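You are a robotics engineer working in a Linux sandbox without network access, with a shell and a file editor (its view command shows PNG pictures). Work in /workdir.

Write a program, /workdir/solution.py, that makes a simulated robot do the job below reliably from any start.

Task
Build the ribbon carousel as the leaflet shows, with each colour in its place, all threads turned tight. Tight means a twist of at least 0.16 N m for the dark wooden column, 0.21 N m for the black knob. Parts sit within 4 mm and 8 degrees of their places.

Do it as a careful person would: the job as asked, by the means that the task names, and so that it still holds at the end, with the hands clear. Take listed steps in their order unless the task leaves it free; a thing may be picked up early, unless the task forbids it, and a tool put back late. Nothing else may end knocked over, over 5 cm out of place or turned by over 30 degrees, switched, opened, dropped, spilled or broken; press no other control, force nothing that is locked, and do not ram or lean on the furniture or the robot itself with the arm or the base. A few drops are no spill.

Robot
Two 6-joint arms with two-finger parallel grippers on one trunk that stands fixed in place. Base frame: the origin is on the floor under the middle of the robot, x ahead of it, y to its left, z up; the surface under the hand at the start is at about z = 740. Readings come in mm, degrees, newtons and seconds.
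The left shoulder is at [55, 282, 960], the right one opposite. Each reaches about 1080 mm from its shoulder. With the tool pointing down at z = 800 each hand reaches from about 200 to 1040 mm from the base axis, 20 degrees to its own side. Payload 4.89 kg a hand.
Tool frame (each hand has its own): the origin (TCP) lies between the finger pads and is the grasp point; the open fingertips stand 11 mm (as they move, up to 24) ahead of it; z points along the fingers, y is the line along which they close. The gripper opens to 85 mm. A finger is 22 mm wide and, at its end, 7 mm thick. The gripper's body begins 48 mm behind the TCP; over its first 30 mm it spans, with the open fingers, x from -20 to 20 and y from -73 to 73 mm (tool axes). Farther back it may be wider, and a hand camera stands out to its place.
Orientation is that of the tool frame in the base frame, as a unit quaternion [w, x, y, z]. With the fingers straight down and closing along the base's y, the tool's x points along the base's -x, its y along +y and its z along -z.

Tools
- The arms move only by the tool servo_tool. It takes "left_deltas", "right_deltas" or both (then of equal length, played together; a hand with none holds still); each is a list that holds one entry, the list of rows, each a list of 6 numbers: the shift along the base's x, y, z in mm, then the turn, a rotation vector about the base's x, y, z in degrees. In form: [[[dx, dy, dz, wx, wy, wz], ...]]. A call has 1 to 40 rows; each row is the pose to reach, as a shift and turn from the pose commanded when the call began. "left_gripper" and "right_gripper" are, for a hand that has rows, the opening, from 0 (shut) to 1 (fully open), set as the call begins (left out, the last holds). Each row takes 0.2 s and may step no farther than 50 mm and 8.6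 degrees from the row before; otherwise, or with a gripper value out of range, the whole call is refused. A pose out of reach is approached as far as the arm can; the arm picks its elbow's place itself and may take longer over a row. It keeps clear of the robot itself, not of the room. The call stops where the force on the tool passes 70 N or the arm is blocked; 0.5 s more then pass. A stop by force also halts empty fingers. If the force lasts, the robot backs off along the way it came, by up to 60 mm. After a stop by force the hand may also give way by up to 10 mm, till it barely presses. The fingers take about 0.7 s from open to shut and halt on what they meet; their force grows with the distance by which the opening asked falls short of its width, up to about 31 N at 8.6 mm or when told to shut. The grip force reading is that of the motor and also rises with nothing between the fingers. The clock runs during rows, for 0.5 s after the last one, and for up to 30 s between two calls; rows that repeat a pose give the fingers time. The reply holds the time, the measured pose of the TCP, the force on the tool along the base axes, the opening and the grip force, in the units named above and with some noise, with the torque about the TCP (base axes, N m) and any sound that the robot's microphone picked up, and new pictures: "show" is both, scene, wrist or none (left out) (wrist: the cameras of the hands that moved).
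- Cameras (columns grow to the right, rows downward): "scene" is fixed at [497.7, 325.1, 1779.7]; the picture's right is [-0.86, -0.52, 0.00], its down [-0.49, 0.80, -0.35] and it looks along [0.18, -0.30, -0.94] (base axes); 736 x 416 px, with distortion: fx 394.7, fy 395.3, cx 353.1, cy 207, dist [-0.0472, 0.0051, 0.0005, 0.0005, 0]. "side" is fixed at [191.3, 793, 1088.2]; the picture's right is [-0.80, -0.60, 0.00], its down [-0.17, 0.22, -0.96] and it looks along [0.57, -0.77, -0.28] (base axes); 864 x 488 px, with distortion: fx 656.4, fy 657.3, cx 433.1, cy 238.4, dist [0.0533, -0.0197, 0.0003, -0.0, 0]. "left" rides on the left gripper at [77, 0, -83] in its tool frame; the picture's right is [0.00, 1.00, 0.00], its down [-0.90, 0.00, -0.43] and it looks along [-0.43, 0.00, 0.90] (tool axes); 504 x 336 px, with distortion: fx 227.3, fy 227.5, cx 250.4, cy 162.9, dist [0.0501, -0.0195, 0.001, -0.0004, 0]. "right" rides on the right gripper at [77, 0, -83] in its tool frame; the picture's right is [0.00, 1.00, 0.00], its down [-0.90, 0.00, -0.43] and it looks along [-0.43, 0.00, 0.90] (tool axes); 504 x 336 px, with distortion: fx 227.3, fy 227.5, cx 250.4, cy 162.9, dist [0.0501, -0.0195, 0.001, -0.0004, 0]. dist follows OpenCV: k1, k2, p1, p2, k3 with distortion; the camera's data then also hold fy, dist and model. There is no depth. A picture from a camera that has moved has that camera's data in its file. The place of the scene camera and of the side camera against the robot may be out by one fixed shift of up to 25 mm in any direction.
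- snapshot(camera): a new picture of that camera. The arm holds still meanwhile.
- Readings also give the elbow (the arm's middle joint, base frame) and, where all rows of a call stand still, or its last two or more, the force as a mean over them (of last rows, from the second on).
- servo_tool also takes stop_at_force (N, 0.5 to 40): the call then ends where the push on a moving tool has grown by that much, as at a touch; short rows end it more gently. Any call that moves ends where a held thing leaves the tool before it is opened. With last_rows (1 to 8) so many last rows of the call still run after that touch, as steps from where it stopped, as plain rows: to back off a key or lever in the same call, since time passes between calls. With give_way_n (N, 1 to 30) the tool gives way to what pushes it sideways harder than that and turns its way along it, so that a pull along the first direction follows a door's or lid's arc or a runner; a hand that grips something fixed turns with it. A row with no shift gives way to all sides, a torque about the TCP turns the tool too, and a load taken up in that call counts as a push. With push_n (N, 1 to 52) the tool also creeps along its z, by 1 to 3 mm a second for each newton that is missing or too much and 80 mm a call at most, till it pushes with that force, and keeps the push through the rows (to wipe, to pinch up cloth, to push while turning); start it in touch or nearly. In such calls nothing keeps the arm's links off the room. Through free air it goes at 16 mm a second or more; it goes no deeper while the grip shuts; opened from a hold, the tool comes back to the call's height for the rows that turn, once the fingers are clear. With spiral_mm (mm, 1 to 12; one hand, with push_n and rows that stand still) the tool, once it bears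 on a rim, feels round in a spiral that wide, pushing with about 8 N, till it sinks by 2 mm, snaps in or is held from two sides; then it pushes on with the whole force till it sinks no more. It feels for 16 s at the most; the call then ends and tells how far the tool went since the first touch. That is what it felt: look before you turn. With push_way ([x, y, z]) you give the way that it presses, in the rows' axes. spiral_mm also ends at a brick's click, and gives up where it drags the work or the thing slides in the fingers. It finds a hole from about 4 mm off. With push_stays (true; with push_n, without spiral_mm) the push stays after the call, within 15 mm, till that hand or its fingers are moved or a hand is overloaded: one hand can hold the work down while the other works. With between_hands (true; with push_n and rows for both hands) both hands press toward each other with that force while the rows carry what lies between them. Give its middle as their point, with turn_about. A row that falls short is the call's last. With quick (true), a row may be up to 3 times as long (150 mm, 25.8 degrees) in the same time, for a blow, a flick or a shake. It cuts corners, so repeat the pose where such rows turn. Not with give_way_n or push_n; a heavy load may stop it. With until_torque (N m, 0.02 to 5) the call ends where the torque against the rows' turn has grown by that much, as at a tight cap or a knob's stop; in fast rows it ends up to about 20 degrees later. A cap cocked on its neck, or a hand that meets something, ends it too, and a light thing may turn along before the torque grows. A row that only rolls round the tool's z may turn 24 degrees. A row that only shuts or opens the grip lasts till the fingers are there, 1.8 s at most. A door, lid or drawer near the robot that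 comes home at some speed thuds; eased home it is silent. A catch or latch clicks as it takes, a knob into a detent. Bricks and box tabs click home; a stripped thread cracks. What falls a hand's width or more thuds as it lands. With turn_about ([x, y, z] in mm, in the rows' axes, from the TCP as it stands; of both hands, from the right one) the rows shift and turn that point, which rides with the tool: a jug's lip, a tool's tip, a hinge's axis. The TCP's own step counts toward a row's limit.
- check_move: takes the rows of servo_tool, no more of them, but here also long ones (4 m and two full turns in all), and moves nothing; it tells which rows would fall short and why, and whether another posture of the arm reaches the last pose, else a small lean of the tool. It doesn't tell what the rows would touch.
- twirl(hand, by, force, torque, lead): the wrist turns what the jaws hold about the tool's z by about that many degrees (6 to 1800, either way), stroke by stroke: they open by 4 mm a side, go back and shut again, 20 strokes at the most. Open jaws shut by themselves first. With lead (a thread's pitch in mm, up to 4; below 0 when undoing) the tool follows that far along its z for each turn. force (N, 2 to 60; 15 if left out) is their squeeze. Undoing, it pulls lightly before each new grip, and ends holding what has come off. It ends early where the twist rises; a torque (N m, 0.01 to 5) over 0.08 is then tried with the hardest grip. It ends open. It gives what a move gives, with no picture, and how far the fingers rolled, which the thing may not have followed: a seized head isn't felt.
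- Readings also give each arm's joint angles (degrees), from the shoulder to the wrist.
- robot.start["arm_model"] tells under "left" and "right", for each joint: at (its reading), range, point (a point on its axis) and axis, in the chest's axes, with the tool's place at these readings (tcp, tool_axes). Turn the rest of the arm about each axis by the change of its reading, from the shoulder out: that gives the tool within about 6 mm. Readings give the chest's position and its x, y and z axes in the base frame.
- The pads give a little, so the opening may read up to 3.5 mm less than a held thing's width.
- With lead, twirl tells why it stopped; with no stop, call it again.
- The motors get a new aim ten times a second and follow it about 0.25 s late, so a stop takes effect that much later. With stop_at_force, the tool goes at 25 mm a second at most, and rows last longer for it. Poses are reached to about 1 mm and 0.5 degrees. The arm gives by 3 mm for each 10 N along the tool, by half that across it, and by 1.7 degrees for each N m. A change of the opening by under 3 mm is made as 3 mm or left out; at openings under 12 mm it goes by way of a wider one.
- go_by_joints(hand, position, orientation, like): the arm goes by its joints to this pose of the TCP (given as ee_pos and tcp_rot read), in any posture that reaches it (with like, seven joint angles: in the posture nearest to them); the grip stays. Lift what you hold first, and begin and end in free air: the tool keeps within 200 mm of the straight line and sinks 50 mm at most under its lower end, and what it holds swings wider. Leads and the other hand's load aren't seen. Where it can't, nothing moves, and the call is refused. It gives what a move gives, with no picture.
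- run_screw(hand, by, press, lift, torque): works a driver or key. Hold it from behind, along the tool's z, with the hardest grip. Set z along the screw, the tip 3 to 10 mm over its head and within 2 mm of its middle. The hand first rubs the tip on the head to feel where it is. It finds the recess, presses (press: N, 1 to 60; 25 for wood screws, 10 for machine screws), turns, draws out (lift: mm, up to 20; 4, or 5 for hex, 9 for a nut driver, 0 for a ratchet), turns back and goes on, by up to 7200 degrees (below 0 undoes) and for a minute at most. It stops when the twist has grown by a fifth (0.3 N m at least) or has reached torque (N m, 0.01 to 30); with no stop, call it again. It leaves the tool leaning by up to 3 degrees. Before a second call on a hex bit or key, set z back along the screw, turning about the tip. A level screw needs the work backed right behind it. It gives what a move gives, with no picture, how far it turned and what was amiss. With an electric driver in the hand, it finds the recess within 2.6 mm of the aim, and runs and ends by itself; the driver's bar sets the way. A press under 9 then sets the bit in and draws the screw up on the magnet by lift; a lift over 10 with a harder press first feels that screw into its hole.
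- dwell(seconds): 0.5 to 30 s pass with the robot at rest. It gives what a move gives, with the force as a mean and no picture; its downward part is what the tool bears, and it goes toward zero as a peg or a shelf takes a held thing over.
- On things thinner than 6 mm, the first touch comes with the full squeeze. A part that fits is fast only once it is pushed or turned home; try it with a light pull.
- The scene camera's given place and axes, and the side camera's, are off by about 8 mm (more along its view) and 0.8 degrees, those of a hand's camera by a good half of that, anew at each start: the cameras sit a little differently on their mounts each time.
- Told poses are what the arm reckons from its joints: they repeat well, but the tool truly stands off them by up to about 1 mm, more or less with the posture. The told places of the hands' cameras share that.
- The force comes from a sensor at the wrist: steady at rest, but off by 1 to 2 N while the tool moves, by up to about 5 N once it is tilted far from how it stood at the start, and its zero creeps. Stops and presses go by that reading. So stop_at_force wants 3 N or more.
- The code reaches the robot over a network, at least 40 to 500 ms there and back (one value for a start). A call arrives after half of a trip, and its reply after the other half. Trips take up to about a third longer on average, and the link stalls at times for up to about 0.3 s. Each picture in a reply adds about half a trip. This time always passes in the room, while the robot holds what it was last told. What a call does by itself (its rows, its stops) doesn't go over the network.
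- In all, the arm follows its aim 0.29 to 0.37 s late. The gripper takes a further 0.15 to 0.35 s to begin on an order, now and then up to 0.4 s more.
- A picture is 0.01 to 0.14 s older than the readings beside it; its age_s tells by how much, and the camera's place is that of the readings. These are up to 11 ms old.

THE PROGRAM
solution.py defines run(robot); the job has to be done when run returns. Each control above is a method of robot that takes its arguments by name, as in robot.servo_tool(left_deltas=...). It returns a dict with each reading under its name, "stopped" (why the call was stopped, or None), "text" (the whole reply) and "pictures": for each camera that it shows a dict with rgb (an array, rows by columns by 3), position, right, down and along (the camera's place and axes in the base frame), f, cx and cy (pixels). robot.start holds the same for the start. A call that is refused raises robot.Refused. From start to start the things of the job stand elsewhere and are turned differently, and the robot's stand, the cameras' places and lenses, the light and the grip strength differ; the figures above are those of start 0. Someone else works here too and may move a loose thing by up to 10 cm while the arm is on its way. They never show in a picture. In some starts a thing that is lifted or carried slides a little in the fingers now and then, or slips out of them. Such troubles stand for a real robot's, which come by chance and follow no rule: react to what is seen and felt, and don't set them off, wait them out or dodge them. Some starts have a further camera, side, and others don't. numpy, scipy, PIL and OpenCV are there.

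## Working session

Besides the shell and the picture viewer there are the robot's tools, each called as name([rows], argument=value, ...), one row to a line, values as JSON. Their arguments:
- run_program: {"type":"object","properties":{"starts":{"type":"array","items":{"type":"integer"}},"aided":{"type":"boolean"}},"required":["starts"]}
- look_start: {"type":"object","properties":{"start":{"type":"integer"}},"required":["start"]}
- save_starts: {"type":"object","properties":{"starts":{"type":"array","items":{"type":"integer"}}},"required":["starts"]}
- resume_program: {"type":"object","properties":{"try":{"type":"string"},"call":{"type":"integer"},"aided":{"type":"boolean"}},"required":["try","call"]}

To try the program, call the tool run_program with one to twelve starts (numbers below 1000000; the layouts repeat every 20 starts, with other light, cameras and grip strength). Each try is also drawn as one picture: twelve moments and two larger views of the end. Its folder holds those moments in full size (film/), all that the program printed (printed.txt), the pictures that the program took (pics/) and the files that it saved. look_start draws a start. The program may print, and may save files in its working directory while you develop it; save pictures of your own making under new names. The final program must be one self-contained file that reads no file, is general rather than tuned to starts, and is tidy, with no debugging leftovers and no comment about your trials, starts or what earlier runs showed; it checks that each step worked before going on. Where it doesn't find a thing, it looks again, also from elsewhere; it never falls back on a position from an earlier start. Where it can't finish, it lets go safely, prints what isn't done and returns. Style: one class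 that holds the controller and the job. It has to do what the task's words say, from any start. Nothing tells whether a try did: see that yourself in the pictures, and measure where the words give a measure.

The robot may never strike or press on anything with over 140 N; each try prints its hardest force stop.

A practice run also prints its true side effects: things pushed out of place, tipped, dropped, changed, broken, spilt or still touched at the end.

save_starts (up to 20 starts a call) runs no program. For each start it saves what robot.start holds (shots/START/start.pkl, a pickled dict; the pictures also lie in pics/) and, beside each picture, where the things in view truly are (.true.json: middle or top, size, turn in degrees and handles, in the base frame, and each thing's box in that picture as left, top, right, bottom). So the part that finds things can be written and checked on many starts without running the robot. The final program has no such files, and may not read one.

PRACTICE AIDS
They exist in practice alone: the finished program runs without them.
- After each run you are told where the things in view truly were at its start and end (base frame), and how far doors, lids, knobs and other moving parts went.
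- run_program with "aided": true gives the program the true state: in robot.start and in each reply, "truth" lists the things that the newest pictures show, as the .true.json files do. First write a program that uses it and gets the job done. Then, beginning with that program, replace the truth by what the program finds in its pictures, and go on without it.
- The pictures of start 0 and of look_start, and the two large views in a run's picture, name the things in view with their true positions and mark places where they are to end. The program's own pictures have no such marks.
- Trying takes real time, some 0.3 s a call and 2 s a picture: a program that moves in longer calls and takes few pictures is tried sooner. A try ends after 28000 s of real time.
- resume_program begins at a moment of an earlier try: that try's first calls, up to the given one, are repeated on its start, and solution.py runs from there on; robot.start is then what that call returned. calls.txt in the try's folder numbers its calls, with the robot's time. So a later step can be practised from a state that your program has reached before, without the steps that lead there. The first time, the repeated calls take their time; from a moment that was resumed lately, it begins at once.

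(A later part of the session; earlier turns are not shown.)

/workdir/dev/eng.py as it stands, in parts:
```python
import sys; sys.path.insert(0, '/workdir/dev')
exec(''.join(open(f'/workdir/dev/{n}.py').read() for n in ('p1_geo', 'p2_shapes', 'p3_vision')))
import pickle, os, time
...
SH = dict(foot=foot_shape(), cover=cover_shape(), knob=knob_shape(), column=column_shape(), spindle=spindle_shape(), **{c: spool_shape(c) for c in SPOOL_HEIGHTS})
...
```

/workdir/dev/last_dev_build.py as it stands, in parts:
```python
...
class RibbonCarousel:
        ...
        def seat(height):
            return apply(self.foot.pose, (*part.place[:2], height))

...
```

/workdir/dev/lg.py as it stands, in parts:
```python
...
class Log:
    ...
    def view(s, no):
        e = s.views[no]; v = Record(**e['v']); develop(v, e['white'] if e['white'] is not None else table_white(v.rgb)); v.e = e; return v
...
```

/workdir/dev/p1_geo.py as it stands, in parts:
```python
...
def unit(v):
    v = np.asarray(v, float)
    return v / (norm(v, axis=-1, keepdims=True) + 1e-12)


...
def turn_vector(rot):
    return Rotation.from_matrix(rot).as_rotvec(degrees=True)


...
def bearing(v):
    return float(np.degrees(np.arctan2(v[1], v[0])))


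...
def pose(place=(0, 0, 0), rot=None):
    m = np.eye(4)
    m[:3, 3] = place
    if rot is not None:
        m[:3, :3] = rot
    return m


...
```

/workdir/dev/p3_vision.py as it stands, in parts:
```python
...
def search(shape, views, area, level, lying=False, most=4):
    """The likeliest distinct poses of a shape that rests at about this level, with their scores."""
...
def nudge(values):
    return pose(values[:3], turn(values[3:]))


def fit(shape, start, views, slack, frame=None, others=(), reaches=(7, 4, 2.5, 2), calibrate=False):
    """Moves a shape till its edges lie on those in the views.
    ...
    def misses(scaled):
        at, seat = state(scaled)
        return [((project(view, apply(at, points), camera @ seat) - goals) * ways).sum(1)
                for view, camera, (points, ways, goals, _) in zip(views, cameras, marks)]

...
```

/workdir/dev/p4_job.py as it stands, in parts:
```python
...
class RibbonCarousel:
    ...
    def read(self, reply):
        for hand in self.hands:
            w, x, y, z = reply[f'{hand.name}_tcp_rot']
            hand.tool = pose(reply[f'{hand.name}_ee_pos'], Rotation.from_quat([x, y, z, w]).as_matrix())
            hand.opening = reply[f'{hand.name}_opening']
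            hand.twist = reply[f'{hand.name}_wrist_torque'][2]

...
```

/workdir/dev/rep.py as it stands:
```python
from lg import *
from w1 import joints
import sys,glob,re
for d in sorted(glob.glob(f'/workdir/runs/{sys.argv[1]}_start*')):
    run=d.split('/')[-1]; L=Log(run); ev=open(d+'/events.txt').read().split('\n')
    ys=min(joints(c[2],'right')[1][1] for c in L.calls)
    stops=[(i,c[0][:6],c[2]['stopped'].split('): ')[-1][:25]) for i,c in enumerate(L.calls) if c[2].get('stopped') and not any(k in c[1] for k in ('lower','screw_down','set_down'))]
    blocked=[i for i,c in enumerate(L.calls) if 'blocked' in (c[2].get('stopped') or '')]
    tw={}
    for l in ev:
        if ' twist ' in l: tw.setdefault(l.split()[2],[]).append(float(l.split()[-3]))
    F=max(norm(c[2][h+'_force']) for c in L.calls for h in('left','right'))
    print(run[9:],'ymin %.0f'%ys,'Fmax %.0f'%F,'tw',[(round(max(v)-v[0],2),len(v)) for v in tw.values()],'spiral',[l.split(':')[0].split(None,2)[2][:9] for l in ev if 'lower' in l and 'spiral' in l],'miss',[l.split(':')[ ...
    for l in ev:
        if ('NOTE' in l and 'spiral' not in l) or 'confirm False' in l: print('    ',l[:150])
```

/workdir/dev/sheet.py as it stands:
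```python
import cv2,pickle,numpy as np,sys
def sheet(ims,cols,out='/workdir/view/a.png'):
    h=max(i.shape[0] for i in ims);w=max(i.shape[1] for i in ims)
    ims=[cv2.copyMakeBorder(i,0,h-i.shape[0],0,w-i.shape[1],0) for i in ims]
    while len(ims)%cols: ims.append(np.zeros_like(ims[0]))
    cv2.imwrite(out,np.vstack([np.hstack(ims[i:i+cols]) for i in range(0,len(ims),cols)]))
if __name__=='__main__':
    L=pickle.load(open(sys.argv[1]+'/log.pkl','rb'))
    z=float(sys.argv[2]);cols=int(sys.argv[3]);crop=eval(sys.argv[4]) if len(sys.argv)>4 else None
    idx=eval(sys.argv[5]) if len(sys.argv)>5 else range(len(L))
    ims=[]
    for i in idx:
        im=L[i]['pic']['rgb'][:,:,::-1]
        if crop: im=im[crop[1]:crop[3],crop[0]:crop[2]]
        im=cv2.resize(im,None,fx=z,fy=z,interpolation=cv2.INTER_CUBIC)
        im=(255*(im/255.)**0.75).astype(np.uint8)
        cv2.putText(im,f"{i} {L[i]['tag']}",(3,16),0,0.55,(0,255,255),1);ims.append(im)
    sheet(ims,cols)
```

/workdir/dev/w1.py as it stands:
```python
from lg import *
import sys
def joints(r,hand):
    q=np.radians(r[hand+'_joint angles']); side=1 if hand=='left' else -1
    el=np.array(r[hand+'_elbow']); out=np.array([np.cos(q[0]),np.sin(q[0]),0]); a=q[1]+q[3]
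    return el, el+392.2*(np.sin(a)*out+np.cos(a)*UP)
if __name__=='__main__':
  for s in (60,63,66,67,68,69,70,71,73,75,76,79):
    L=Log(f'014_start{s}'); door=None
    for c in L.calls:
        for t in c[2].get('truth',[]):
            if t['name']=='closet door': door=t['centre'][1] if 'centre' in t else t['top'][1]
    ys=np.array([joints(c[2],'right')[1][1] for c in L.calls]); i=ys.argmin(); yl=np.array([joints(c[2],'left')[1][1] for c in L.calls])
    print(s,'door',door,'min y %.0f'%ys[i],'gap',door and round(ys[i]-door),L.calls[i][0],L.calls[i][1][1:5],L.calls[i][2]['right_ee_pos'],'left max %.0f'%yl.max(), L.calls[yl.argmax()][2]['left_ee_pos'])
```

run_program(starts=[140,141,142,143,144,145,146,147,148,149,150,151], aided=false)

```text
start 140: the program ran to its end; ended at 1244 s after 623 calls; force stops 0; side effects: none; picture: runs/018_start140/film.png
truly, at the start (base frame, mm): carousel foot middle [711.0, 71.0, 758.0], turned -91.0 degrees; wooden spindle middle [579.0, -282.0, 807.0], turned -100.0 degrees; wooden spindle middle [653.0, -294.0, 807.0], turned -100.0 degrees; wooden spindle middle [727.0, -307.0, 807.0], turned -100.0 degrees; purple ribbon spool middle [637.0, 382.0, 767.0], turned -96.0 degrees; yellow ribbon spool middle [665.0, 467.0, 765.0], turned -40.0 degrees; red ribbon spool middle [705.0, 283.0, 761.0], turned -90.0 degrees; teal ribbon spool middle [529.0, 375.0, 758.0], turned -135.0 degrees; pink ribbon spool middle [780.0, 290.0, 756.0], turned -53.0 degrees; blue ribbon spool middle [742.0, 451.0, 761.0], turned -8.0 degrees; orange ribbon spool middle [810.0, 365.0, 760.0], turned -90.0 degrees; green ribbon spool middle [586.0, 232.0, 755.0], turned -35.0 degrees; three-armed cover middle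 [806.0, -193.0, 760.0], turned -100.0 degrees; dark wooden column middle [652.0, -213.0, 808.0], turned -100.0 degrees; black knob middle [578.0, -398.0, 752.0], turned 91.0 degrees; carousel parts board middle [712.0, -213.0, 751.0], turned -100.0 degrees
truly, at the end (base frame, mm): carousel foot middle [711.0, 71.0, 758.0], turned -91.0 degrees; wooden spindle middle [682.0, 26.0, 821.0], turned -86.0 degrees; wooden spindle middle [765.0, 69.0, 821.0], turned -103.0 degrees; wooden spindle middle [686.0, 119.0, 821.0], turned -101.0 degrees; purple ribbon spool middle [765.0, 70.0, 797.0], turned -99.0 degrees; yellow ribbon spool middle [765.0, 69.0, 837.0], turned -42.0 degrees; red ribbon spool middle [686.0, 119.0, 791.0], turned -135.0 degrees; teal ribbon spool middle [686.0, 119.0, 820.0], turned -167.0 degrees; pink ribbon spool middle [686.0, 119.0, 844.0], turned -70.0 degrees; blue ribbon spool middle [683.0, 26.0, 791.0], turned 3.0 degrees; orange ribbon spool middle [683.0, 26.0, 820.0], turned -62.0 degrees; green ribbon spool middle [683.0, 26.0, 844.0], turned -23.0 degrees; three-armed cover middle [725.0, 70.0, 869.0], turned -94.0 degrees; dark wooden column middle [711.0, 71.0, 823.0], turned -101.0 degrees; black knob middle [711.0, 71.0, 886.0], turned 83.0 degrees; closet door middle [577.0, -666.0, 1056.0], slid to 880.0 (shut 0.0, open 880.0)
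truly, parts that move: closet door slides from 0 (shut) to 880 (open) mm: 880 at the start, 880 to 880 on the way, 880 at the end
Trouble: the red spool has moved.
The carousel is built.

start 141: the program ran to its end; ended at 1270 s after 595 calls; force stops 0; side effects: none; picture: runs/018_start141/film.png
truly, at the start (base frame, mm): carousel foot middle [702.0, -10.0, 758.0], turned -135.0 degrees; wooden spindle middle [592.0, -378.0, 807.0], turned -91.0 degrees; wooden spindle middle [667.0, -379.0, 807.0], turned -91.0 degrees; wooden spindle middle [741.0, -381.0, 807.0], turned -91.0 degrees; purple ribbon spool middle [533.0, 214.0, 766.0], turned 129.0 degrees; yellow ribbon spool middle [658.0, 328.0, 765.0], turned -1.0 degrees; red ribbon spool middle [707.0, 237.0, 761.0], turned -92.0 degrees; teal ribbon spool middle [576.0, 400.0, 760.0], turned -120.0 degrees; pink ribbon spool middle [657.0, 401.0, 756.0], turned -106.0 degrees; blue ribbon spool middle [734.0, 349.0, 761.0], turned 148.0 degrees; orange ribbon spool middle [788.0, 246.0, 760.0], turned -113.0 degrees; green ribbon spool middle [638.0, 240.0, 756.0], turned 163.0 degrees; three-armed cover middle [803.0, -257.0, 760.0], turned -91.0 degrees; dark wooden column middle [653.0, -299.0, 808.0], turned -91.0 degrees; black knob middle [564.0, -194.0, 758.0], turned -178.0 degrees; ribbon spool board middle [710.0, 319.0, 743.0], turned -92.0 degrees
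truly, at the end (base frame, mm): carousel foot middle [702.0, -10.0, 758.0], turned -135.0 degrees; wooden spindle middle [717.0, 42.0, 821.0], turned -123.0 degrees; wooden spindle middle [740.0, -49.0, 821.0], turned -91.0 degrees; wooden spindle middle [650.0, -23.0, 821.0], turned -103.0 degrees; purple ribbon spool middle [741.0, -49.0, 797.0], turned 117.0 degrees; yellow ribbon spool middle [741.0, -48.0, 837.0], turned -30.0 degrees; red ribbon spool middle [716.0, 43.0, 791.0], turned -47.0 degrees; teal ribbon spool middle [716.0, 42.0, 820.0], turned -96.0 degrees; pink ribbon spool middle [717.0, 42.0, 844.0], turned -76.0 degrees; blue ribbon spool middle [651.0, -24.0, 791.0], turned 147.0 degrees; orange ribbon spool middle [650.0, -24.0, 820.0], turned -113.0 degrees; green ribbon spool middle [650.0, -24.0, 844.0], turned 164.0 degrees; three-armed cover middle [707.0, 3.0, 869.0], turned -18.0 degrees; dark wooden column middle [702.0, -10.0, 823.0], turned -91.0 degrees; black knob middle [702.0, -10.0, 886.0], turned -173.0 degrees; closet door middle [577.0, -716.0, 1056.0], slid to 880.0 (shut 0.0, open 880.0)
truly, parts that move: closet door slides from 0 (shut) to 880 (open) mm: 880 at the start, 880 to 880 on the way, 880 at the end
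Trouble: the teal spool left the fingers.
The carousel is built.

start 142: the program ran to its end; ended at 1184 s after 604 calls; force stops 0; side effects: none; picture: runs/018_start142/film.png
truly, at the start (base frame, mm): carousel foot middle [663.0, -1.0, 758.0], turned 87.0 degrees; wooden spindle middle [542.0, -350.0, 807.0], turned -94.0 degrees; wooden spindle middle [617.0, -355.0, 807.0], turned -94.0 degrees; wooden spindle middle [692.0, -361.0, 807.0], turned -94.0 degrees; purple ribbon spool middle [564.0, 313.0, 767.0], turned 28.0 degrees; yellow ribbon spool middle [738.0, 278.0, 765.0], turned 75.0 degrees; red ribbon spool middle [644.0, 297.0, 761.0], turned -28.0 degrees; teal ribbon spool middle [481.0, 412.0, 758.0], turned 117.0 degrees; pink ribbon spool middle [629.0, 462.0, 756.0], turned -80.0 degrees; blue ribbon spool middle [655.0, 365.0, 761.0], turned -90.0 degrees; orange ribbon spool middle [760.0, 365.0, 760.0], turned -90.0 degrees; green ribbon spool middle [539.0, 235.0, 755.0], turned -177.0 degrees; three-armed cover middle [759.0, -240.0, 760.0], turned -94.0 degrees; dark wooden column middle [608.0, -274.0, 808.0], turned -94.0 degrees; black knob middle [655.0, -284.0, 758.0], turned 142.0 degrees; ribbon spool board middle [655.0, 365.0, 743.0], turned -90.0 degrees
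truly, at the end (base frame, mm): carousel foot middle [663.0, -1.0, 758.0], turned 87.0 degrees; wooden spindle middle [686.0, -50.0, 821.0], turned -112.0 degrees; wooden spindle middle [694.0, 43.0, 821.0], turned -81.0 degrees; wooden spindle middle [609.0, 3.0, 821.0], turned -106.0 degrees; purple ribbon spool middle [610.0, 2.0, 797.0], turned 24.0 degrees; yellow ribbon spool middle [609.0, 3.0, 837.0], turned 71.0 degrees; red ribbon spool middle [687.0, -49.0, 791.0], turned -46.0 degrees; teal ribbon spool middle [686.0, -50.0, 820.0], turned -22.0 degrees; pink ribbon spool middle [686.0, -50.0, 844.0], turned -99.0 degrees; blue ribbon spool middle [692.0, 43.0, 791.0], turned -94.0 degrees; orange ribbon spool middle [694.0, 43.0, 820.0], turned -64.0 degrees; green ribbon spool middle [694.0, 43.0, 844.0], turned -165.0 degrees; three-armed cover middle [672.0, 10.0, 869.0], turned -38.0 degrees; dark wooden column middle [663.0, -1.0, 823.0], turned -97.0 degrees; black knob middle [663.0, -1.0, 886.0], turned 129.0 degrees; closet door middle [527.0, -666.0, 1056.0], slid to 880.0 (shut 0.0, open 880.0)
truly, parts that move: closet door slides from 0 (shut) to 880 (open) mm: 880 at the start, 880 to 880 on the way, 880 at the end
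Trouble: the yellow spool has moved.
The carousel is built.

start 143: the program ran to its end; ended at 1176 s after 584 calls; force stops 0; side effects: none; picture: runs/018_start143/film.png
truly, at the start (base frame, mm): carousel foot middle [602.0, 80.0, 758.0], turned -32.0 degrees; wooden spindle middle [535.0, -355.0, 807.0], turned -90.0 degrees; wooden spindle middle [610.0, -355.0, 807.0], turned -90.0 degrees; wooden spindle middle [685.0, -355.0, 807.0], turned -90.0 degrees; purple ribbon spool middle [550.0, 364.0, 767.0], turned -89.0 degrees; yellow ribbon spool middle [692.0, 431.0, 765.0], turned 88.0 degrees; red ribbon spool middle [754.0, 302.0, 761.0], turned -74.0 degrees; teal ribbon spool middle [548.0, 446.0, 760.0], turned -89.0 degrees; pink ribbon spool middle [625.0, 469.0, 756.0], turned 90.0 degrees; blue ribbon spool middle [671.0, 322.0, 761.0], turned 151.0 degrees; orange ribbon spool middle [763.0, 381.0, 760.0], turned 180.0 degrees; green ribbon spool middle [538.0, 266.0, 756.0], turned 62.0 degrees; three-armed cover middle [744.0, -230.0, 760.0], turned -90.0 degrees; dark wooden column middle [595.0, -275.0, 808.0], turned -90.0 degrees; black knob middle [540.0, -127.0, 755.0], turned -165.0 degrees; ribbon spool board middle [655.0, 366.0, 743.0], turned -89.0 degrees
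truly, at the end (base frame, mm): carousel foot middle [601.0, 80.0, 758.0], turned -32.0 degrees; wooden spindle middle [547.0, 82.0, 821.0], turned -88.0 degrees; wooden spindle middle [627.0, 32.0, 821.0], turned -111.0 degrees; wooden spindle middle [630.0, 125.0, 821.0], turned -67.0 degrees; purple ribbon spool middle [630.0, 125.0, 797.0], turned -75.0 degrees; yellow ribbon spool middle [630.0, 126.0, 837.0], turned 95.0 degrees; red ribbon spool middle [547.0, 82.0, 791.0], turned -92.0 degrees; teal ribbon spool middle [548.0, 81.0, 820.0], turned -91.0 degrees; pink ribbon spool middle [547.0, 81.0, 844.0], turned 88.0 degrees; blue ribbon spool middle [627.0, 33.0, 791.0], turned 119.0 degrees; orange ribbon spool middle [627.0, 32.0, 820.0], turned 148.0 degrees; green ribbon spool middle [627.0, 32.0, 844.0], turned 45.0 degrees; three-armed cover middle [607.0, 68.0, 869.0], turned -153.0 degrees; dark wooden column middle [601.0, 80.0, 823.0], turned -92.0 degrees; black knob middle [601.0, 80.0, 886.0], turned -172.0 degrees; closet door middle [527.0, -666.0, 1056.0], slid to 880.0 (shut 0.0, open 880.0)
truly, parts that move: closet door slides from 0 (shut) to 880 (open) mm: 880 at the start, 880 to 880 on the way, 880 at the end
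The carousel is built.

start 144: the program ran to its end; ended at 1180 s after 624 calls; force stops 0; side effects: none; picture: runs/018_start144/film.png
truly, at the start (base frame, mm): carousel foot middle [651.0, 14.0, 758.0], turned 34.0 degrees; wooden spindle middle [587.0, -342.0, 807.0], turned -91.0 degrees; wooden spindle middle [662.0, -343.0, 807.0], turned -91.0 degrees; wooden spindle middle [737.0, -344.0, 807.0], turned -91.0 degrees; purple ribbon spool middle [623.0, 272.0, 767.0], turned -22.0 degrees; yellow ribbon spool middle [807.0, 422.0, 765.0], turned -13.0 degrees; red ribbon spool middle [701.0, 289.0, 761.0], turned -88.0 degrees; teal ribbon spool middle [574.0, 481.0, 760.0], turned 72.0 degrees; pink ribbon spool middle [657.0, 462.0, 756.0], turned 137.0 degrees; blue ribbon spool middle [698.0, 371.0, 761.0], turned -88.0 degrees; orange ribbon spool middle [769.0, 349.0, 760.0], turned -179.0 degrees; green ribbon spool middle [529.0, 312.0, 755.0], turned 98.0 degrees; three-armed cover middle [798.0, -220.0, 760.0], turned -91.0 degrees; dark wooden column middle [649.0, -262.0, 808.0], turned -91.0 degrees; black knob middle [798.0, -321.0, 758.0], turned 129.0 degrees; ribbon spool board middle [698.0, 371.0, 743.0], turned -88.0 degrees
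truly, at the end (base frame, mm): carousel foot middle [651.0, 14.0, 758.0], turned 34.0 degrees; wooden spindle middle [626.0, -34.0, 821.0], turned -70.0 degrees; wooden spindle middle [623.0, 60.0, 821.0], turned -103.0 degrees; wooden spindle middle [705.0, 16.0, 821.0], turned -89.0 degrees; purple ribbon spool middle [622.0, 60.0, 797.0], turned -26.0 degrees; yellow ribbon spool middle [623.0, 60.0, 837.0], turned -56.0 degrees; red ribbon spool middle [627.0, -34.0, 791.0], turned -53.0 degrees; teal ribbon spool middle [627.0, -34.0, 820.0], turned 91.0 degrees; pink ribbon spool middle [626.0, -33.0, 844.0], turned 155.0 degrees; blue ribbon spool middle [705.0, 17.0, 791.0], turned -83.0 degrees; orange ribbon spool middle [705.0, 17.0, 820.0], turned -175.0 degrees; green ribbon spool middle [705.0, 16.0, 844.0], turned 102.0 degrees; three-armed cover middle [644.0, 26.0, 869.0], turned 30.0 degrees; dark wooden column middle [651.0, 14.0, 823.0], turned -87.0 degrees; black knob middle [651.0, 14.0, 886.0], turned 124.0 degrees; closet door middle [577.0, -666.0, 1056.0], slid to 880.0 (shut 0.0, open 880.0)
truly, parts that move: closet door slides from 0 (shut) to 880 (open) mm: 880 at the start, 880 to 880 on the way, 880 at the end
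Trouble: the yellow spool left the fingers.
The carousel is built.

start 145: the program ran to its end; ended at 1478 s after 631 calls; force stops 0; side effects: none; picture: runs/018_start145/film.png
truly, at the start (base frame, mm): carousel foot middle [651.0, 91.0, 758.0], turned -59.0 degrees; wooden spindle middle [539.0, -307.0, 807.0], turned -84.0 degrees; wooden spindle middle [613.0, -299.0, 807.0], turned -84.0 degrees; wooden spindle middle [688.0, -291.0, 807.0], turned -84.0 degrees; purple ribbon spool middle [533.0, 350.0, 767.0], turned 94.0 degrees; yellow ribbon spool middle [766.0, 500.0, 765.0], turned -84.0 degrees; red ribbon spool middle [679.0, 325.0, 761.0], turned -84.0 degrees; teal ribbon spool middle [500.0, 493.0, 760.0], turned -173.0 degrees; pink ribbon spool middle [628.0, 429.0, 756.0], turned -83.0 degrees; blue ribbon spool middle [707.0, 420.0, 761.0], turned 106.0 degrees; orange ribbon spool middle [747.0, 356.0, 760.0], turned 104.0 degrees; green ribbon spool middle [609.0, 322.0, 756.0], turned 142.0 degrees; three-armed cover middle [734.0, -161.0, 760.0], turned -84.0 degrees; dark wooden column middle [590.0, -221.0, 808.0], turned -84.0 degrees; black knob middle [529.0, -226.0, 758.0], turned 147.0 degrees; carousel parts board middle [649.0, -205.0, 751.0], turned -84.0 degrees
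truly, at the end (base frame, mm): carousel foot middle [651.0, 91.0, 758.0], turned -60.0 degrees; wooden spindle middle [604.0, 118.0, 821.0], turned -83.0 degrees; wooden spindle middle [651.0, 37.0, 821.0], turned -78.0 degrees; wooden spindle middle [698.0, 118.0, 821.0], turned -78.0 degrees; purple ribbon spool middle [697.0, 119.0, 797.0], turned 95.0 degrees; yellow ribbon spool middle [698.0, 119.0, 837.0], turned -83.0 degrees; red ribbon spool middle [604.0, 118.0, 791.0], turned -81.0 degrees; teal ribbon spool middle [604.0, 118.0, 820.0], turned -172.0 degrees; pink ribbon spool middle [604.0, 118.0, 844.0], turned -73.0 degrees; blue ribbon spool middle [652.0, 37.0, 791.0], turned 149.0 degrees; orange ribbon spool middle [652.0, 37.0, 820.0], turned 60.0 degrees; green ribbon spool middle [652.0, 37.0, 844.0], turned 97.0 degrees; three-armed cover middle [651.0, 78.0, 869.0], turned 180.0 degrees; dark wooden column middle [651.0, 91.0, 823.0], turned -83.0 degrees; black knob middle [651.0, 91.0, 886.0], turned 127.0 degrees; closet door middle [527.0, -616.0, 1056.0], slid to 880.0 (shut 0.0, open 880.0)
truly, parts that move: closet door slides from 0 (shut) to 880 (open) mm: 880 at the start, 880 to 880 on the way, 880 at the end
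Trouble: the green spool has moved.
Trouble: the pink spool left the fingers.
The carousel is built.

start 146: the program ran to its end; ended at 1094 s after 622 calls; force stops 0; side effects: none; picture: runs/018_start146/film.png
truly, at the start (base frame, mm): carousel foot middle [791.0, -35.0, 758.0], turned -1.0 degrees; wooden spindle middle [622.0, -423.0, 807.0], turned -101.0 degrees; wooden spindle middle [695.0, -437.0, 807.0], turned -101.0 degrees; wooden spindle middle [769.0, -452.0, 807.0], turned -101.0 degrees; purple ribbon spool middle [926.0, 334.0, 766.0], turned -82.0 degrees; yellow ribbon spool middle [831.0, 325.0, 765.0], turned 14.0 degrees; red ribbon spool middle [711.0, 203.0, 761.0], turned 87.0 degrees; teal ribbon spool middle [683.0, 397.0, 759.0], turned 180.0 degrees; pink ribbon spool middle [755.0, 347.0, 756.0], turned -90.0 degrees; blue ribbon spool middle [755.0, 265.0, 761.0], turned -90.0 degrees; orange ribbon spool middle [840.0, 243.0, 760.0], turned 54.0 degrees; green ribbon spool middle [592.0, 136.0, 755.0], turned 70.0 degrees; three-armed cover middle [851.0, -341.0, 760.0], turned -101.0 degrees; dark wooden column middle [696.0, -356.0, 808.0], turned -101.0 degrees; black knob middle [717.0, -231.0, 758.0], turned 177.0 degrees; carousel parts board middle [757.0, -358.0, 751.0], turned -101.0 degrees
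truly, at the end (base frame, mm): carousel foot middle [791.0, -36.0, 758.0], turned -2.0 degrees; wooden spindle middle [743.0, -62.0, 821.0], turned -102.0 degrees; wooden spindle middle [792.0, 18.0, 821.0], turned -102.0 degrees; wooden spindle middle [837.0, -65.0, 821.0], turned -103.0 degrees; purple ribbon spool middle [792.0, 18.0, 797.0], turned -130.0 degrees; yellow ribbon spool middle [792.0, 18.0, 837.0], turned 52.0 degrees; red ribbon spool middle [743.0, -61.0, 791.0], turned 43.0 degrees; teal ribbon spool middle [743.0, -61.0, 820.0], turned 133.0 degrees; pink ribbon spool middle [743.0, -61.0, 844.0], turned -88.0 degrees; blue ribbon spool middle [836.0, -65.0, 791.0], turned -116.0 degrees; orange ribbon spool middle [836.0, -65.0, 820.0], turned 38.0 degrees; green ribbon spool middle [836.0, -65.0, 844.0], turned 65.0 degrees; three-armed cover middle [802.0, -44.0, 869.0], turned -123.0 degrees; dark wooden column middle [791.0, -36.0, 823.0], turned -103.0 degrees; black knob middle [791.0, -36.0, 886.0], turned 152.0 degrees; carousel parts board middle [757.0, -358.0, 751.0], turned -101.0 degrees
Trouble: the red spool has moved.
The carousel is built.

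start 147: the program ran to its end; ended at 1145 s after 609 calls; force stops 0; side effects: none; picture: runs/018_start147/film.png
truly, at the start (base frame, mm): carousel foot middle [712.0, -48.0, 758.0], turned 22.0 degrees; wooden spindle middle [534.0, -406.0, 807.0], turned -88.0 degrees; wooden spindle middle [609.0, -403.0, 807.0], turned -88.0 degrees; wooden spindle middle [684.0, -400.0, 807.0], turned -88.0 degrees; purple ribbon spool middle [570.0, 307.0, 767.0], turned -21.0 degrees; yellow ribbon spool middle [755.0, 408.0, 765.0], turned -86.0 degrees; red ribbon spool middle [684.0, 244.0, 761.0], turned 154.0 degrees; teal ribbon spool middle [477.0, 380.0, 758.0], turned 75.0 degrees; pink ribbon spool middle [662.0, 414.0, 756.0], turned -132.0 degrees; blue ribbon spool middle [662.0, 337.0, 761.0], turned -91.0 degrees; orange ribbon spool middle [766.0, 268.0, 760.0], turned 11.0 degrees; green ribbon spool middle [586.0, 205.0, 756.0], turned -106.0 degrees; three-armed cover middle [738.0, -273.0, 760.0], turned -88.0 degrees; dark wooden column middle [591.0, -324.0, 808.0], turned -88.0 degrees; black knob middle [464.0, -451.0, 756.0], turned -59.0 degrees; carousel parts board middle [650.0, -311.0, 751.0], turned -88.0 degrees
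truly, at the end (base frame, mm): carousel foot middle [711.0, -48.0, 758.0], turned 22.0 degrees; wooden spindle middle [676.0, -89.0, 821.0], turned -79.0 degrees; wooden spindle middle [764.0, -58.0, 821.0], turned -80.0 degrees; wooden spindle middle [693.0, 3.0, 821.0], turned -55.0 degrees; purple ribbon spool middle [692.0, 2.0, 797.0], turned -43.0 degrees; yellow ribbon spool middle [694.0, 3.0, 837.0], turned -111.0 degrees; red ribbon spool middle [677.0, -90.0, 791.0], turned 176.0 degrees; teal ribbon spool middle [677.0, -89.0, 820.0], turned -8.0 degrees; pink ribbon spool middle [676.0, -89.0, 844.0], turned -126.0 degrees; blue ribbon spool middle [765.0, -57.0, 791.0], turned -116.0 degrees; orange ribbon spool middle [765.0, -57.0, 820.0], turned 18.0 degrees; green ribbon spool middle [765.0, -58.0, 844.0], turned -99.0 degrees; three-armed cover middle [725.0, -51.0, 869.0], turned -104.0 degrees; dark wooden column middle [711.0, -48.0, 823.0], turned -81.0 degrees; black knob middle [711.0, -48.0, 886.0], turned 121.0 degrees; closet door middle [527.0, -716.0, 1056.0], slid to 880.0 (shut 0.0, open 880.0)
truly, parts that move: closet door slides from 0 (shut) to 880 (open) mm: 880 at the start, 880 to 880 on the way, 880 at the end
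The carousel is built.

start 148: the program ran to its end; ended at 1354 s after 592 calls; force stops 0; side effects: none; picture: runs/018_start148/film.png
truly, at the start (base frame, mm): carousel foot middle [776.0, 83.0, 758.0], turned -93.0 degrees; wooden spindle middle [639.0, -288.0, 807.0], turned -92.0 degrees; wooden spindle middle [714.0, -290.0, 807.0], turned -92.0 degrees; wooden spindle middle [789.0, -293.0, 807.0], turned -92.0 degrees; purple ribbon spool middle [647.0, 374.0, 767.0], turned 59.0 degrees; yellow ribbon spool middle [840.0, 505.0, 765.0], turned -97.0 degrees; red ribbon spool middle [739.0, 327.0, 761.0], turned -98.0 degrees; teal ribbon spool middle [656.0, 474.0, 760.0], turned -79.0 degrees; pink ribbon spool middle [735.0, 508.0, 756.0], turned -61.0 degrees; blue ribbon spool middle [746.0, 413.0, 761.0], turned -88.0 degrees; orange ribbon spool middle [828.0, 389.0, 760.0], turned -24.0 degrees; green ribbon spool middle [651.0, 278.0, 755.0], turned -122.0 degrees; three-armed cover middle [851.0, -169.0, 760.0], turned -92.0 degrees; dark wooden column middle [701.0, -210.0, 808.0], turned -92.0 degrees; black knob middle [853.0, -302.0, 758.0], turned 26.0 degrees; carousel parts board middle [762.0, -202.0, 751.0], turned -92.0 degrees
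truly, at the end (base frame, mm): carousel foot middle [776.0, 83.0, 758.0], turned -95.0 degrees; wooden spindle middle [744.0, 39.0, 821.0], turned -82.0 degrees; wooden spindle middle [829.0, 78.0, 821.0], turned -63.0 degrees; wooden spindle middle [753.0, 132.0, 821.0], turned -98.0 degrees; purple ribbon spool middle [829.0, 78.0, 797.0], turned 48.0 degrees; yellow ribbon spool middle [830.0, 78.0, 837.0], turned -102.0 degrees; red ribbon spool middle [752.0, 132.0, 791.0], turned -135.0 degrees; teal ribbon spool middle [753.0, 132.0, 820.0], turned -99.0 degrees; pink ribbon spool middle [753.0, 132.0, 844.0], turned -81.0 degrees; blue ribbon spool middle [745.0, 39.0, 791.0], turned -78.0 degrees; orange ribbon spool middle [744.0, 39.0, 820.0], turned 0.0 degrees; green ribbon spool middle [744.0, 39.0, 844.0], turned -112.0 degrees; three-armed cover middle [789.0, 81.0, 869.0], turned -97.0 degrees; dark wooden column middle [776.0, 83.0, 823.0], turned -97.0 degrees; black knob middle [776.0, 83.0, 886.0], turned -13.0 degrees; closet door middle [627.0, -616.0, 1056.0], slid to 880.0 (shut 0.0, open 880.0)
truly, parts that move: closet door slides from 0 (shut) to 880 (open) mm: 880 at the start, 880 to 880 on the way, 880 at the end
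The carousel is built.

start 149: the program ran to its end; ended at 1156 s after 573 calls; force stops 0; side effects: none; picture: runs/018_start149/film.png
truly, at the start (base frame, mm): carousel foot middle [553.0, 93.0, 758.0], turned 16.0 degrees; wooden spindle middle [506.0, -314.0, 807.0], turned -78.0 degrees; wooden spindle middle [579.0, -299.0, 807.0], turned -78.0 degrees; wooden spindle middle [653.0, -283.0, 807.0], turned -78.0 degrees; purple ribbon spool middle [463.0, 492.0, 767.0], turned -105.0 degrees; yellow ribbon spool middle [710.0, 521.0, 765.0], turned -94.0 degrees; red ribbon spool middle [605.0, 333.0, 761.0], turned -90.0 degrees; teal ribbon spool middle [430.0, 416.0, 758.0], turned 164.0 degrees; pink ribbon spool middle [710.0, 326.0, 756.0], turned -3.0 degrees; blue ribbon spool middle [605.0, 415.0, 761.0], turned -90.0 degrees; orange ribbon spool middle [706.0, 452.0, 760.0], turned -176.0 degrees; green ribbon spool middle [461.0, 326.0, 756.0], turned 83.0 degrees; three-armed cover middle [684.0, -149.0, 760.0], turned -78.0 degrees; dark wooden column middle [548.0, -224.0, 808.0], turned -78.0 degrees; black knob middle [475.0, -244.0, 758.0], turned 155.0 degrees; carousel parts board middle [605.0, -201.0, 751.0], turned -78.0 degrees
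truly, at the end (base frame, mm): carousel foot middle [553.0, 92.0, 758.0], turned 16.0 degrees; wooden spindle middle [605.0, 77.0, 821.0], turned -76.0 degrees; wooden spindle middle [514.0, 55.0, 821.0], turned -82.0 degrees; wooden spindle middle [540.0, 144.0, 821.0], turned -63.0 degrees; purple ribbon spool middle [539.0, 144.0, 798.0], turned -131.0 degrees; yellow ribbon spool middle [541.0, 144.0, 837.0], turned -122.0 degrees; red ribbon spool middle [516.0, 54.0, 791.0], turned -89.0 degrees; teal ribbon spool middle [514.0, 54.0, 820.0], turned 46.0 degrees; pink ribbon spool middle [514.0, 55.0, 844.0], turned -3.0 degrees; blue ribbon spool middle [606.0, 78.0, 791.0], turned -88.0 degrees; orange ribbon spool middle [605.0, 78.0, 820.0], turned 140.0 degrees; green ribbon spool middle [605.0, 77.0, 844.0], turned 85.0 degrees; three-armed cover middle [567.0, 88.0, 869.0], turned -109.0 degrees; dark wooden column middle [553.0, 92.0, 823.0], turned -77.0 degrees; black knob middle [553.0, 92.0, 886.0], turned 143.0 degrees; closet door middle [477.0, -616.0, 1056.0], slid to 880.0 (shut 0.0, open 880.0)
truly, parts that move: closet door slides from 0 (shut) to 880 (open) mm: 880 at the start, 880 to 880 on the way, 880 at the end
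The carousel is built.

start 150: the program ran to its end; ended at 1277 s after 582 calls; force stops 0; side effects: none; picture: runs/018_start150/film.png
truly, at the start (base frame, mm): carousel foot middle [733.0, -63.0, 758.0], turned 16.0 degrees; wooden spindle middle [535.0, -405.0, 807.0], turned -90.0 degrees; wooden spindle middle [610.0, -405.0, 807.0], turned -90.0 degrees; wooden spindle middle [685.0, -405.0, 807.0], turned -90.0 degrees; purple ribbon spool middle [717.0, 452.0, 765.0], turned -96.0 degrees; yellow ribbon spool middle [761.0, 238.0, 765.0], turned 84.0 degrees; red ribbon spool middle [655.0, 233.0, 761.0], turned -90.0 degrees; teal ribbon spool middle [493.0, 362.0, 760.0], turned 172.0 degrees; pink ribbon spool middle [636.0, 403.0, 756.0], turned -117.0 degrees; blue ribbon spool middle [618.0, 315.0, 761.0], turned -11.0 degrees; orange ribbon spool middle [722.0, 317.0, 760.0], turned 22.0 degrees; green ribbon spool middle [505.0, 193.0, 756.0], turned 123.0 degrees; three-armed cover middle [744.0, -280.0, 760.0], turned -90.0 degrees; dark wooden column middle [595.0, -325.0, 808.0], turned -90.0 degrees; black knob middle [623.0, -247.0, 758.0], turned 97.0 degrees; carousel parts board middle [655.0, -315.0, 751.0], turned -90.0 degrees
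truly, at the end (base frame, mm): carousel foot middle [732.0, -62.0, 758.0], turned 15.0 degrees; wooden spindle middle [694.0, -101.0, 821.0], turned -85.0 degrees; wooden spindle middle [784.0, -76.0, 821.0], turned -87.0 degrees; wooden spindle middle [718.0, -10.0, 821.0], turned -77.0 degrees; purple ribbon spool middle [717.0, -10.0, 797.0], turned -158.0 degrees; yellow ribbon spool middle [718.0, -11.0, 837.0], turned 53.0 degrees; red ribbon spool middle [694.0, -101.0, 791.0], turned -67.0 degrees; teal ribbon spool middle [695.0, -101.0, 820.0], turned -172.0 degrees; pink ribbon spool middle [695.0, -101.0, 844.0], turned -110.0 degrees; blue ribbon spool middle [784.0, -76.0, 791.0], turned -18.0 degrees; orange ribbon spool middle [784.0, -75.0, 820.0], turned 22.0 degrees; green ribbon spool middle [784.0, -75.0, 844.0], turned 122.0 degrees; three-armed cover middle [745.0, -66.0, 869.0], turned -105.0 degrees; dark wooden column middle [732.0, -62.0, 823.0], turned -90.0 degrees; black knob middle [732.0, -62.0, 886.0], turned 89.0 degrees; closet door middle [527.0, -716.0, 1056.0], slid to 880.0 (shut 0.0, open 880.0)
truly, parts that move: closet door slides from 0 (shut) to 880 (open) mm: 880 at the start, 880 to 880 on the way, 880 at the end
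The carousel is built.

start 151: the program ran to its end; ended at 191 s after 98 calls; force stops 0; side effects: none; picture: runs/018_start151/film.png
truly, at the start (base frame, mm): carousel foot middle [678.0, 82.0, 758.0], turned -110.0 degrees; wooden spindle middle [585.0, -305.0, 807.0], turned -90.0 degrees; wooden spindle middle [660.0, -305.0, 807.0], turned -90.0 degrees; wooden spindle middle [735.0, -305.0, 807.0], turned -90.0 degrees; purple ribbon spool middle [565.0, 328.0, 767.0], turned -39.0 degrees; yellow ribbon spool middle [745.0, 511.0, 765.0], turned 28.0 degrees; red ribbon spool middle [664.0, 335.0, 761.0], turned -168.0 degrees; teal ribbon spool middle [572.0, 531.0, 760.0], turned 7.0 degrees; pink ribbon spool middle [803.0, 345.0, 756.0], turned 52.0 degrees; blue ribbon spool middle [716.0, 418.0, 761.0], turned -141.0 degrees; orange ribbon spool middle [788.0, 433.0, 760.0], turned 179.0 degrees; green ribbon spool middle [654.0, 532.0, 756.0], turned 31.0 degrees; three-armed cover middle [794.0, -180.0, 760.0], turned -90.0 degrees; dark wooden column middle [645.0, -225.0, 808.0], turned -90.0 degrees; black knob middle [576.0, -64.0, 755.0], turned -167.0 degrees; ribbon spool board middle [701.0, 418.0, 743.0], turned -92.0 degrees
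truly, at the end (base frame, mm): carousel foot middle [678.0, 82.0, 758.0], turned -110.0 degrees; wooden spindle middle [585.0, -305.0, 807.0], turned -90.0 degrees; wooden spindle middle [660.0, -305.0, 807.0], turned -90.0 degrees; wooden spindle middle [735.0, -305.0, 807.0], turned -90.0 degrees; purple ribbon spool middle [565.0, 328.0, 767.0], turned -39.0 degrees; yellow ribbon spool middle [745.0, 511.0, 765.0], turned 28.0 degrees; red ribbon spool middle [664.0, 335.0, 761.0], turned -168.0 degrees; teal ribbon spool middle [572.0, 531.0, 760.0], turned 7.0 degrees; pink ribbon spool middle [803.0, 345.0, 756.0], turned 52.0 degrees; blue ribbon spool middle [716.0, 418.0, 761.0], turned -141.0 degrees; orange ribbon spool middle [788.0, 433.0, 760.0], turned 179.0 degrees; green ribbon spool middle [654.0, 532.0, 756.0], turned 31.0 degrees; three-armed cover middle [794.0, -180.0, 760.0], turned -90.0 degrees; dark wooden column middle [645.0, -225.0, 808.0], turned -90.0 degrees; black knob middle [576.0, -64.0, 755.0], turned -167.0 degrees; closet door middle [577.0, -616.0, 1056.0], slid to 880.0 (shut 0.0, open 880.0)
truly, parts that move: closet door slides from 0 (shut) to 880 (open) mm: 880 at the start, 880 to 880 on the way, 880 at the end
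Trouble: the foot could not be found.
Trouble: the foot could not be found.
Not done: dark wooden column, back spindle, left spindle, right spindle, blue spool, red spool, purple spool, orange spool, teal spool, yellow spool, green spool, pink spool, cover, black knob.
```

```bash
cd /workdir/dev
python - <<'E'
from lg import *
L=Log('018_start151')
print(len(L.views), [(i,v['hand'][0]) for i,v in enumerate(L.views)][::6])
for n,vs,st,p,sup,c in L.fits:
    if n in('fit_foot','calibrate'): print(n,vs,st[:3,3],'->',p[:3,3],round(bearing(p[:3,0]),1),sup)
print([ (v['hand'],v['white']) for v in L.views[3:60:24]])
E
python rep.py 018 | cut -c1-230
```

```text
48 [(0, 'l'), (6, 'l'), (12, 'l'), (18, 'l'), (24, 'l'), (30, 'l'), (36, 'l'), (42, 'l')]
fit_foot [3] [685.  86. 740.] -> [688.92  87.89 740.  ] -20.3 0.95
calibrate [4, 5, 6, 7, 8, 9] [688.92  87.89 740.  ] -> [682.49  85.66 740.  ] -20.0 0.52
fit_foot [10] [685.  86. 740.] -> [689.09  87.34 740.  ] -20.3 0.97
calibrate [11, 12, 13, 14, 15, 16] [689.09  87.34 740.  ] -> [682.4   85.58 740.  ] -20.0 0.52
fit_foot [17] [685.  86. 740.] -> [688.64  89.23 740.  ] -19.9 0.96
calibrate [18, 19, 20, 21, 22, 23] [688.64  89.23 740.  ] -> [683.74  86.51 740.  ] -19.9 0.51
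fit_foot [27] [685.  86. 740.] -> [688.86  88.03 740.  ] -20.1 0.97
calibrate [28, 29, 30, 31, 32, 33] [688.86  88.03 740.  ] -> [683.59  86.37 740.  ] -19.9 0.52
fit_foot [34] [685.  86. 740.] -> [689.27  87.39 740.  ] -20.2 0.97
calibrate [35, 36, 37, 38, 39, 40] [689.27  87.39 740.  ] -> [682.66  85.51 740.  ] -19.9 0.52
fit_foot [41] [685.  86. 740.] -> [688.19  89.53 740.  ] -19.9 0.96
calibrate [42, 43, 44, 45, 46, 47] [688.19  89.53 740.  ] -> [683.04  86.24 740.  ] -20.0 0.53
[('left', array([120.67, 122.67, 116.  ])), ('left', array([118.33, 119.67, 112.67]))]
140 ymin -504 Fmax 6 tw [(0.26, 13), (0.33, 8)] spiral [] miss [] [] []
141 ymin -510 Fmax 5 tw [(0.28, 7), (0.33, 6)] spiral [] miss [] [(330, 'teal s', 'the held thing left the t')] []
      707 c330 teal spool: NOTE heard thud
142 ymin -508 Fmax 8 tw [(0.23, 10), (0.36, 5)] spiral ['back spin'] miss ['back spin'] [(165, 'back s', 'the force on the tool cha')] []
      351 c165 back spindle: NOTE travel touched [609.3   2.  891.5] [608.83   1.84 885.08]
143 ymin -509 Fmax 6 tw [(0.25, 9), (0.34, 6)] spiral ['back spin'] miss [] [] []
144 ymin -507 Fmax 4 tw [(0.26, 5), (0.33, 5)] spiral [] miss [] [(350, 'yellow', 'the held thing left the t')] []
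      649 c350 yellow spool: NOTE heard thud
145 ymin -502 Fmax 5 tw [(0.24, 9), (0.33, 11)] spiral ['back spin', 'right spi', 'black kno'] miss [] [(435, 'pink s', 'the held thing left the t')] []
146 ymin -554 Fmax 5 tw [(0.25, 6), (0.34, 13)] spiral ['pink spoo'] miss ['pink spoo'] [] []
147 ymin -532 Fmax 6 tw [(0.27, 6), (0.35, 6)] spiral ['back spin', 'yellow sp'] miss ['yellow sp'] [] []
148 ymin -502 Fmax 6 tw [(0.24, 8), (0.36, 9)] spiral ['back spin'] miss [] [] []
149 ymin -502 Fmax 5 tw [(0.27, 5), (0.34, 8)] spiral [] miss [] [] []
150 ymin -512 Fmax 6 tw [(0.27, 9), (0.37, 6)] spiral ['left spin'] miss [] [] []
151 ymin -502 Fmax 1 tw [] spiral [] miss [] [] []
```

```bash
cd /workdir/dev && python - <<'E'
s=open('eng.py').read()
s=s.replace("for n in ('p1_geo', 'p2_shapes', 'p3_vision')))","for n in ('p1_geo', 'p2_shapes', 'p3_vision')).replace('for a in agree])','for a in agree], marks=marks, misses=misses(scaled), count=len(clarity))'))")
open('eng.py','w').write(s)
E
sed -n 12,40p eng.py; cat > t15.py <<'E'
from lg import *
L=Log('018_start151')
def views(nos):
    V=[L.view(i) for i in nos]
    return V
V=views(range(4,10))
st=[f for f in L.fits if f[0]=='calibrate'][0][2]
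print([ (v.camera[:3,3]-v.tool[:3,3]).round(1) for v in V][:1])
for reaches,sl in (((14,8,4,2.5,2),10),((24,14,8,4,2.5,2),10),((24,24,14,14,8,4,2.5,2),10),((14,14,14,8,8,4,2.5,2),10)):
    V=views(range(4,10))
    r=fit(SH['foot'],st,V,(sl,sl,0,0,0,5),None,(),reaches,True)
    print(reaches,r.pose[:3,3],r.seat[:3,3],turn_vector(r.seat[:3,:3]),np.round(r.supports,2))
E
python t15.py
```

```text
    w = {c: np.mean([table_white(v.rgb) for v in V if v.cam == c and v.tag == 'survey'], 0) for c in ('left', 'right')}
    for v in V: develop(v, w[v.cam])
    return V
def true_pose(v, n):
    t = v.truth[n]; c = np.array(t['centre'], float); sh = shape_of(n)
    if n == 'cover': return pose([*(c - 13.5 * heading(t['yaw'] + 90))[:2], t['foot_top_z'][0]], turn((0, 0, t['yaw'] + 90)))
    if n == 'foot': return pose([c[0], c[1], 740], turn((0, 0, t['yaw'] + 90)))
    return pose([c[0], c[1], t['foot_top_z'][0] if t['tilt'] < 2 else c[2] - sh.height / 2])
def shown(v, res, i, half=60, zoom=3, label=None, centre=None):
    pts, ways, goals, cl = res.marks[i]; uv = project(v, apply(res.pose, pts))
    good = (np.abs(res.misses[i]) < 1.2) & (cl > 0.2)
    c = uv.mean(0).round().astype(int) if len(uv) else np.array([250, 160])
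    return crop(v, c, half, zoom, [(uv[good], (0, 255, 0)), (uv[~good], (0, 0, 255))], label=label)
def calibrated9(s):
    V = prep(d9(s))
    for cam in ('right', 'left'):
        C = [v for v in V if v.cam == cam and v.tag == 'calib']
        r = fit(SH['foot'], true_pose(C[0], 'foot'), C, (10, 10, 0, 0, 0, 5), reaches=(12, 7, 4, 2.5, 2), calibrate=True)
        for v in V:
            if v.cam == cam: v.camera = v.tool @ pose(CAMERA_PLACE, CAMERA_AXES) @ r.seat
    return V
[array([-75.6,  -0.5,  82.9])]
(14, 8, 4, 2.5, 2) [682.49  85.66 740.  ] [ 0.51 -4.73  1.61] [ 0.32 -0.22 -0.12] [0.98 0.32 0.29 0.98 0.2  0.26]
(24, 14, 8, 4, 2.5, 2) [677.88  81.88 740.  ] [-3.09 -8.8  -0.36] [ 0.35 -0.28  0.02] [0.98 0.98 0.96 0.98 0.85 0.9 ]
(24, 24, 14, 14, 8, 4, 2.5, 2) [677.87  81.88 740.  ] [-3.14 -8.82 -0.35] [ 0.35 -0.27  0.02] [0.98 0.98 0.96 0.97 0.84 0.9 ]
(14, 14, 14, 8, 8, 4, 2.5, 2) [677.88  81.89 740.  ] [-3.12 -8.82 -0.35] [ 0.35 -0.27  0.02] [0.98 0.98 0.96 0.98 0.85 0.9 ]
```

```bash
cd /workdir/dev && cat > t16.py <<'E'
from lg import *
import glob, copy
rng=np.random.default_rng(1)
S=dict(a=(14,8,4,2.5,2),b=(24,14,8,4,2.5,2),c=(30,30,20,14,8,4,2.5,2))
res={k:[] for k in S}; seats=[]
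for d in sorted(glob.glob('/workdir/runs/018_start*'))+sorted(glob.glob('/workdir/runs/017_start*')):
    L=Log(d.split('/')[-1])
    for f in [f for f in L.fits if f[0]=='calibrate'][:2]:
        V=[L.view(i) for i in f[1]]; over=L.view(f[1][0]-1)
        r=fit(SH['foot'],f[2],V,(10,10,0,0,0,5),None,(),S['c'],True)
        seats.append(np.r_[r.seat[:3,3],turn_vector(r.seat[:3,:3]),min(r.supports)])
        cams=[v.camera for v in V]; oc=over.camera@r.seat
        err=nudge(np.r_[unit(rng.normal(size=3)*(1,1,.5))*15,unit(rng.normal(size=3))*1.5])
        over.camera=oc@err
        ft=search(SH['foot'],[over],((370,1020),(-600,680)),740,most=1)
        st=fit(SH['foot'],ft[0][1],[over],(6,6,0,0,0,3)).pose
        for k in S:
            for v,c in zip(V,cams): v.camera=c@err
            q=fit(SH['foot'],st,V,(10,10,0,0,0,5),None,(),S[k],True)
            res[k].append((min(q.supports),norm((q.pose-r.pose)[:3,3])))
seats=np.array(seats); print('seat sd',seats.std(0),'max',np.abs(seats).max(0),'min support',seats[:,6].min())
for k in S:
    a=np.array(res[k]); print(k,(a[:,0]>0.6).mean(),np.sort(a[a[:,0]>0.6,1])[-3:])
E
time python t16.py
```

```text
seat sd [2.4  3.11 4.12 0.29 0.26 0.13 0.04] max [ 6.33  8.87 10.03  0.77  0.64  0.33  0.97] min support 0.8438221175739508
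a 0.4375 [0.13 0.15 0.16]
b 0.9375 [0.21 0.27 0.29]
c 1.0 [0.21 0.27 0.29]
real	1m55.010s
user	3m12.321s
sys	0m2.141s
```

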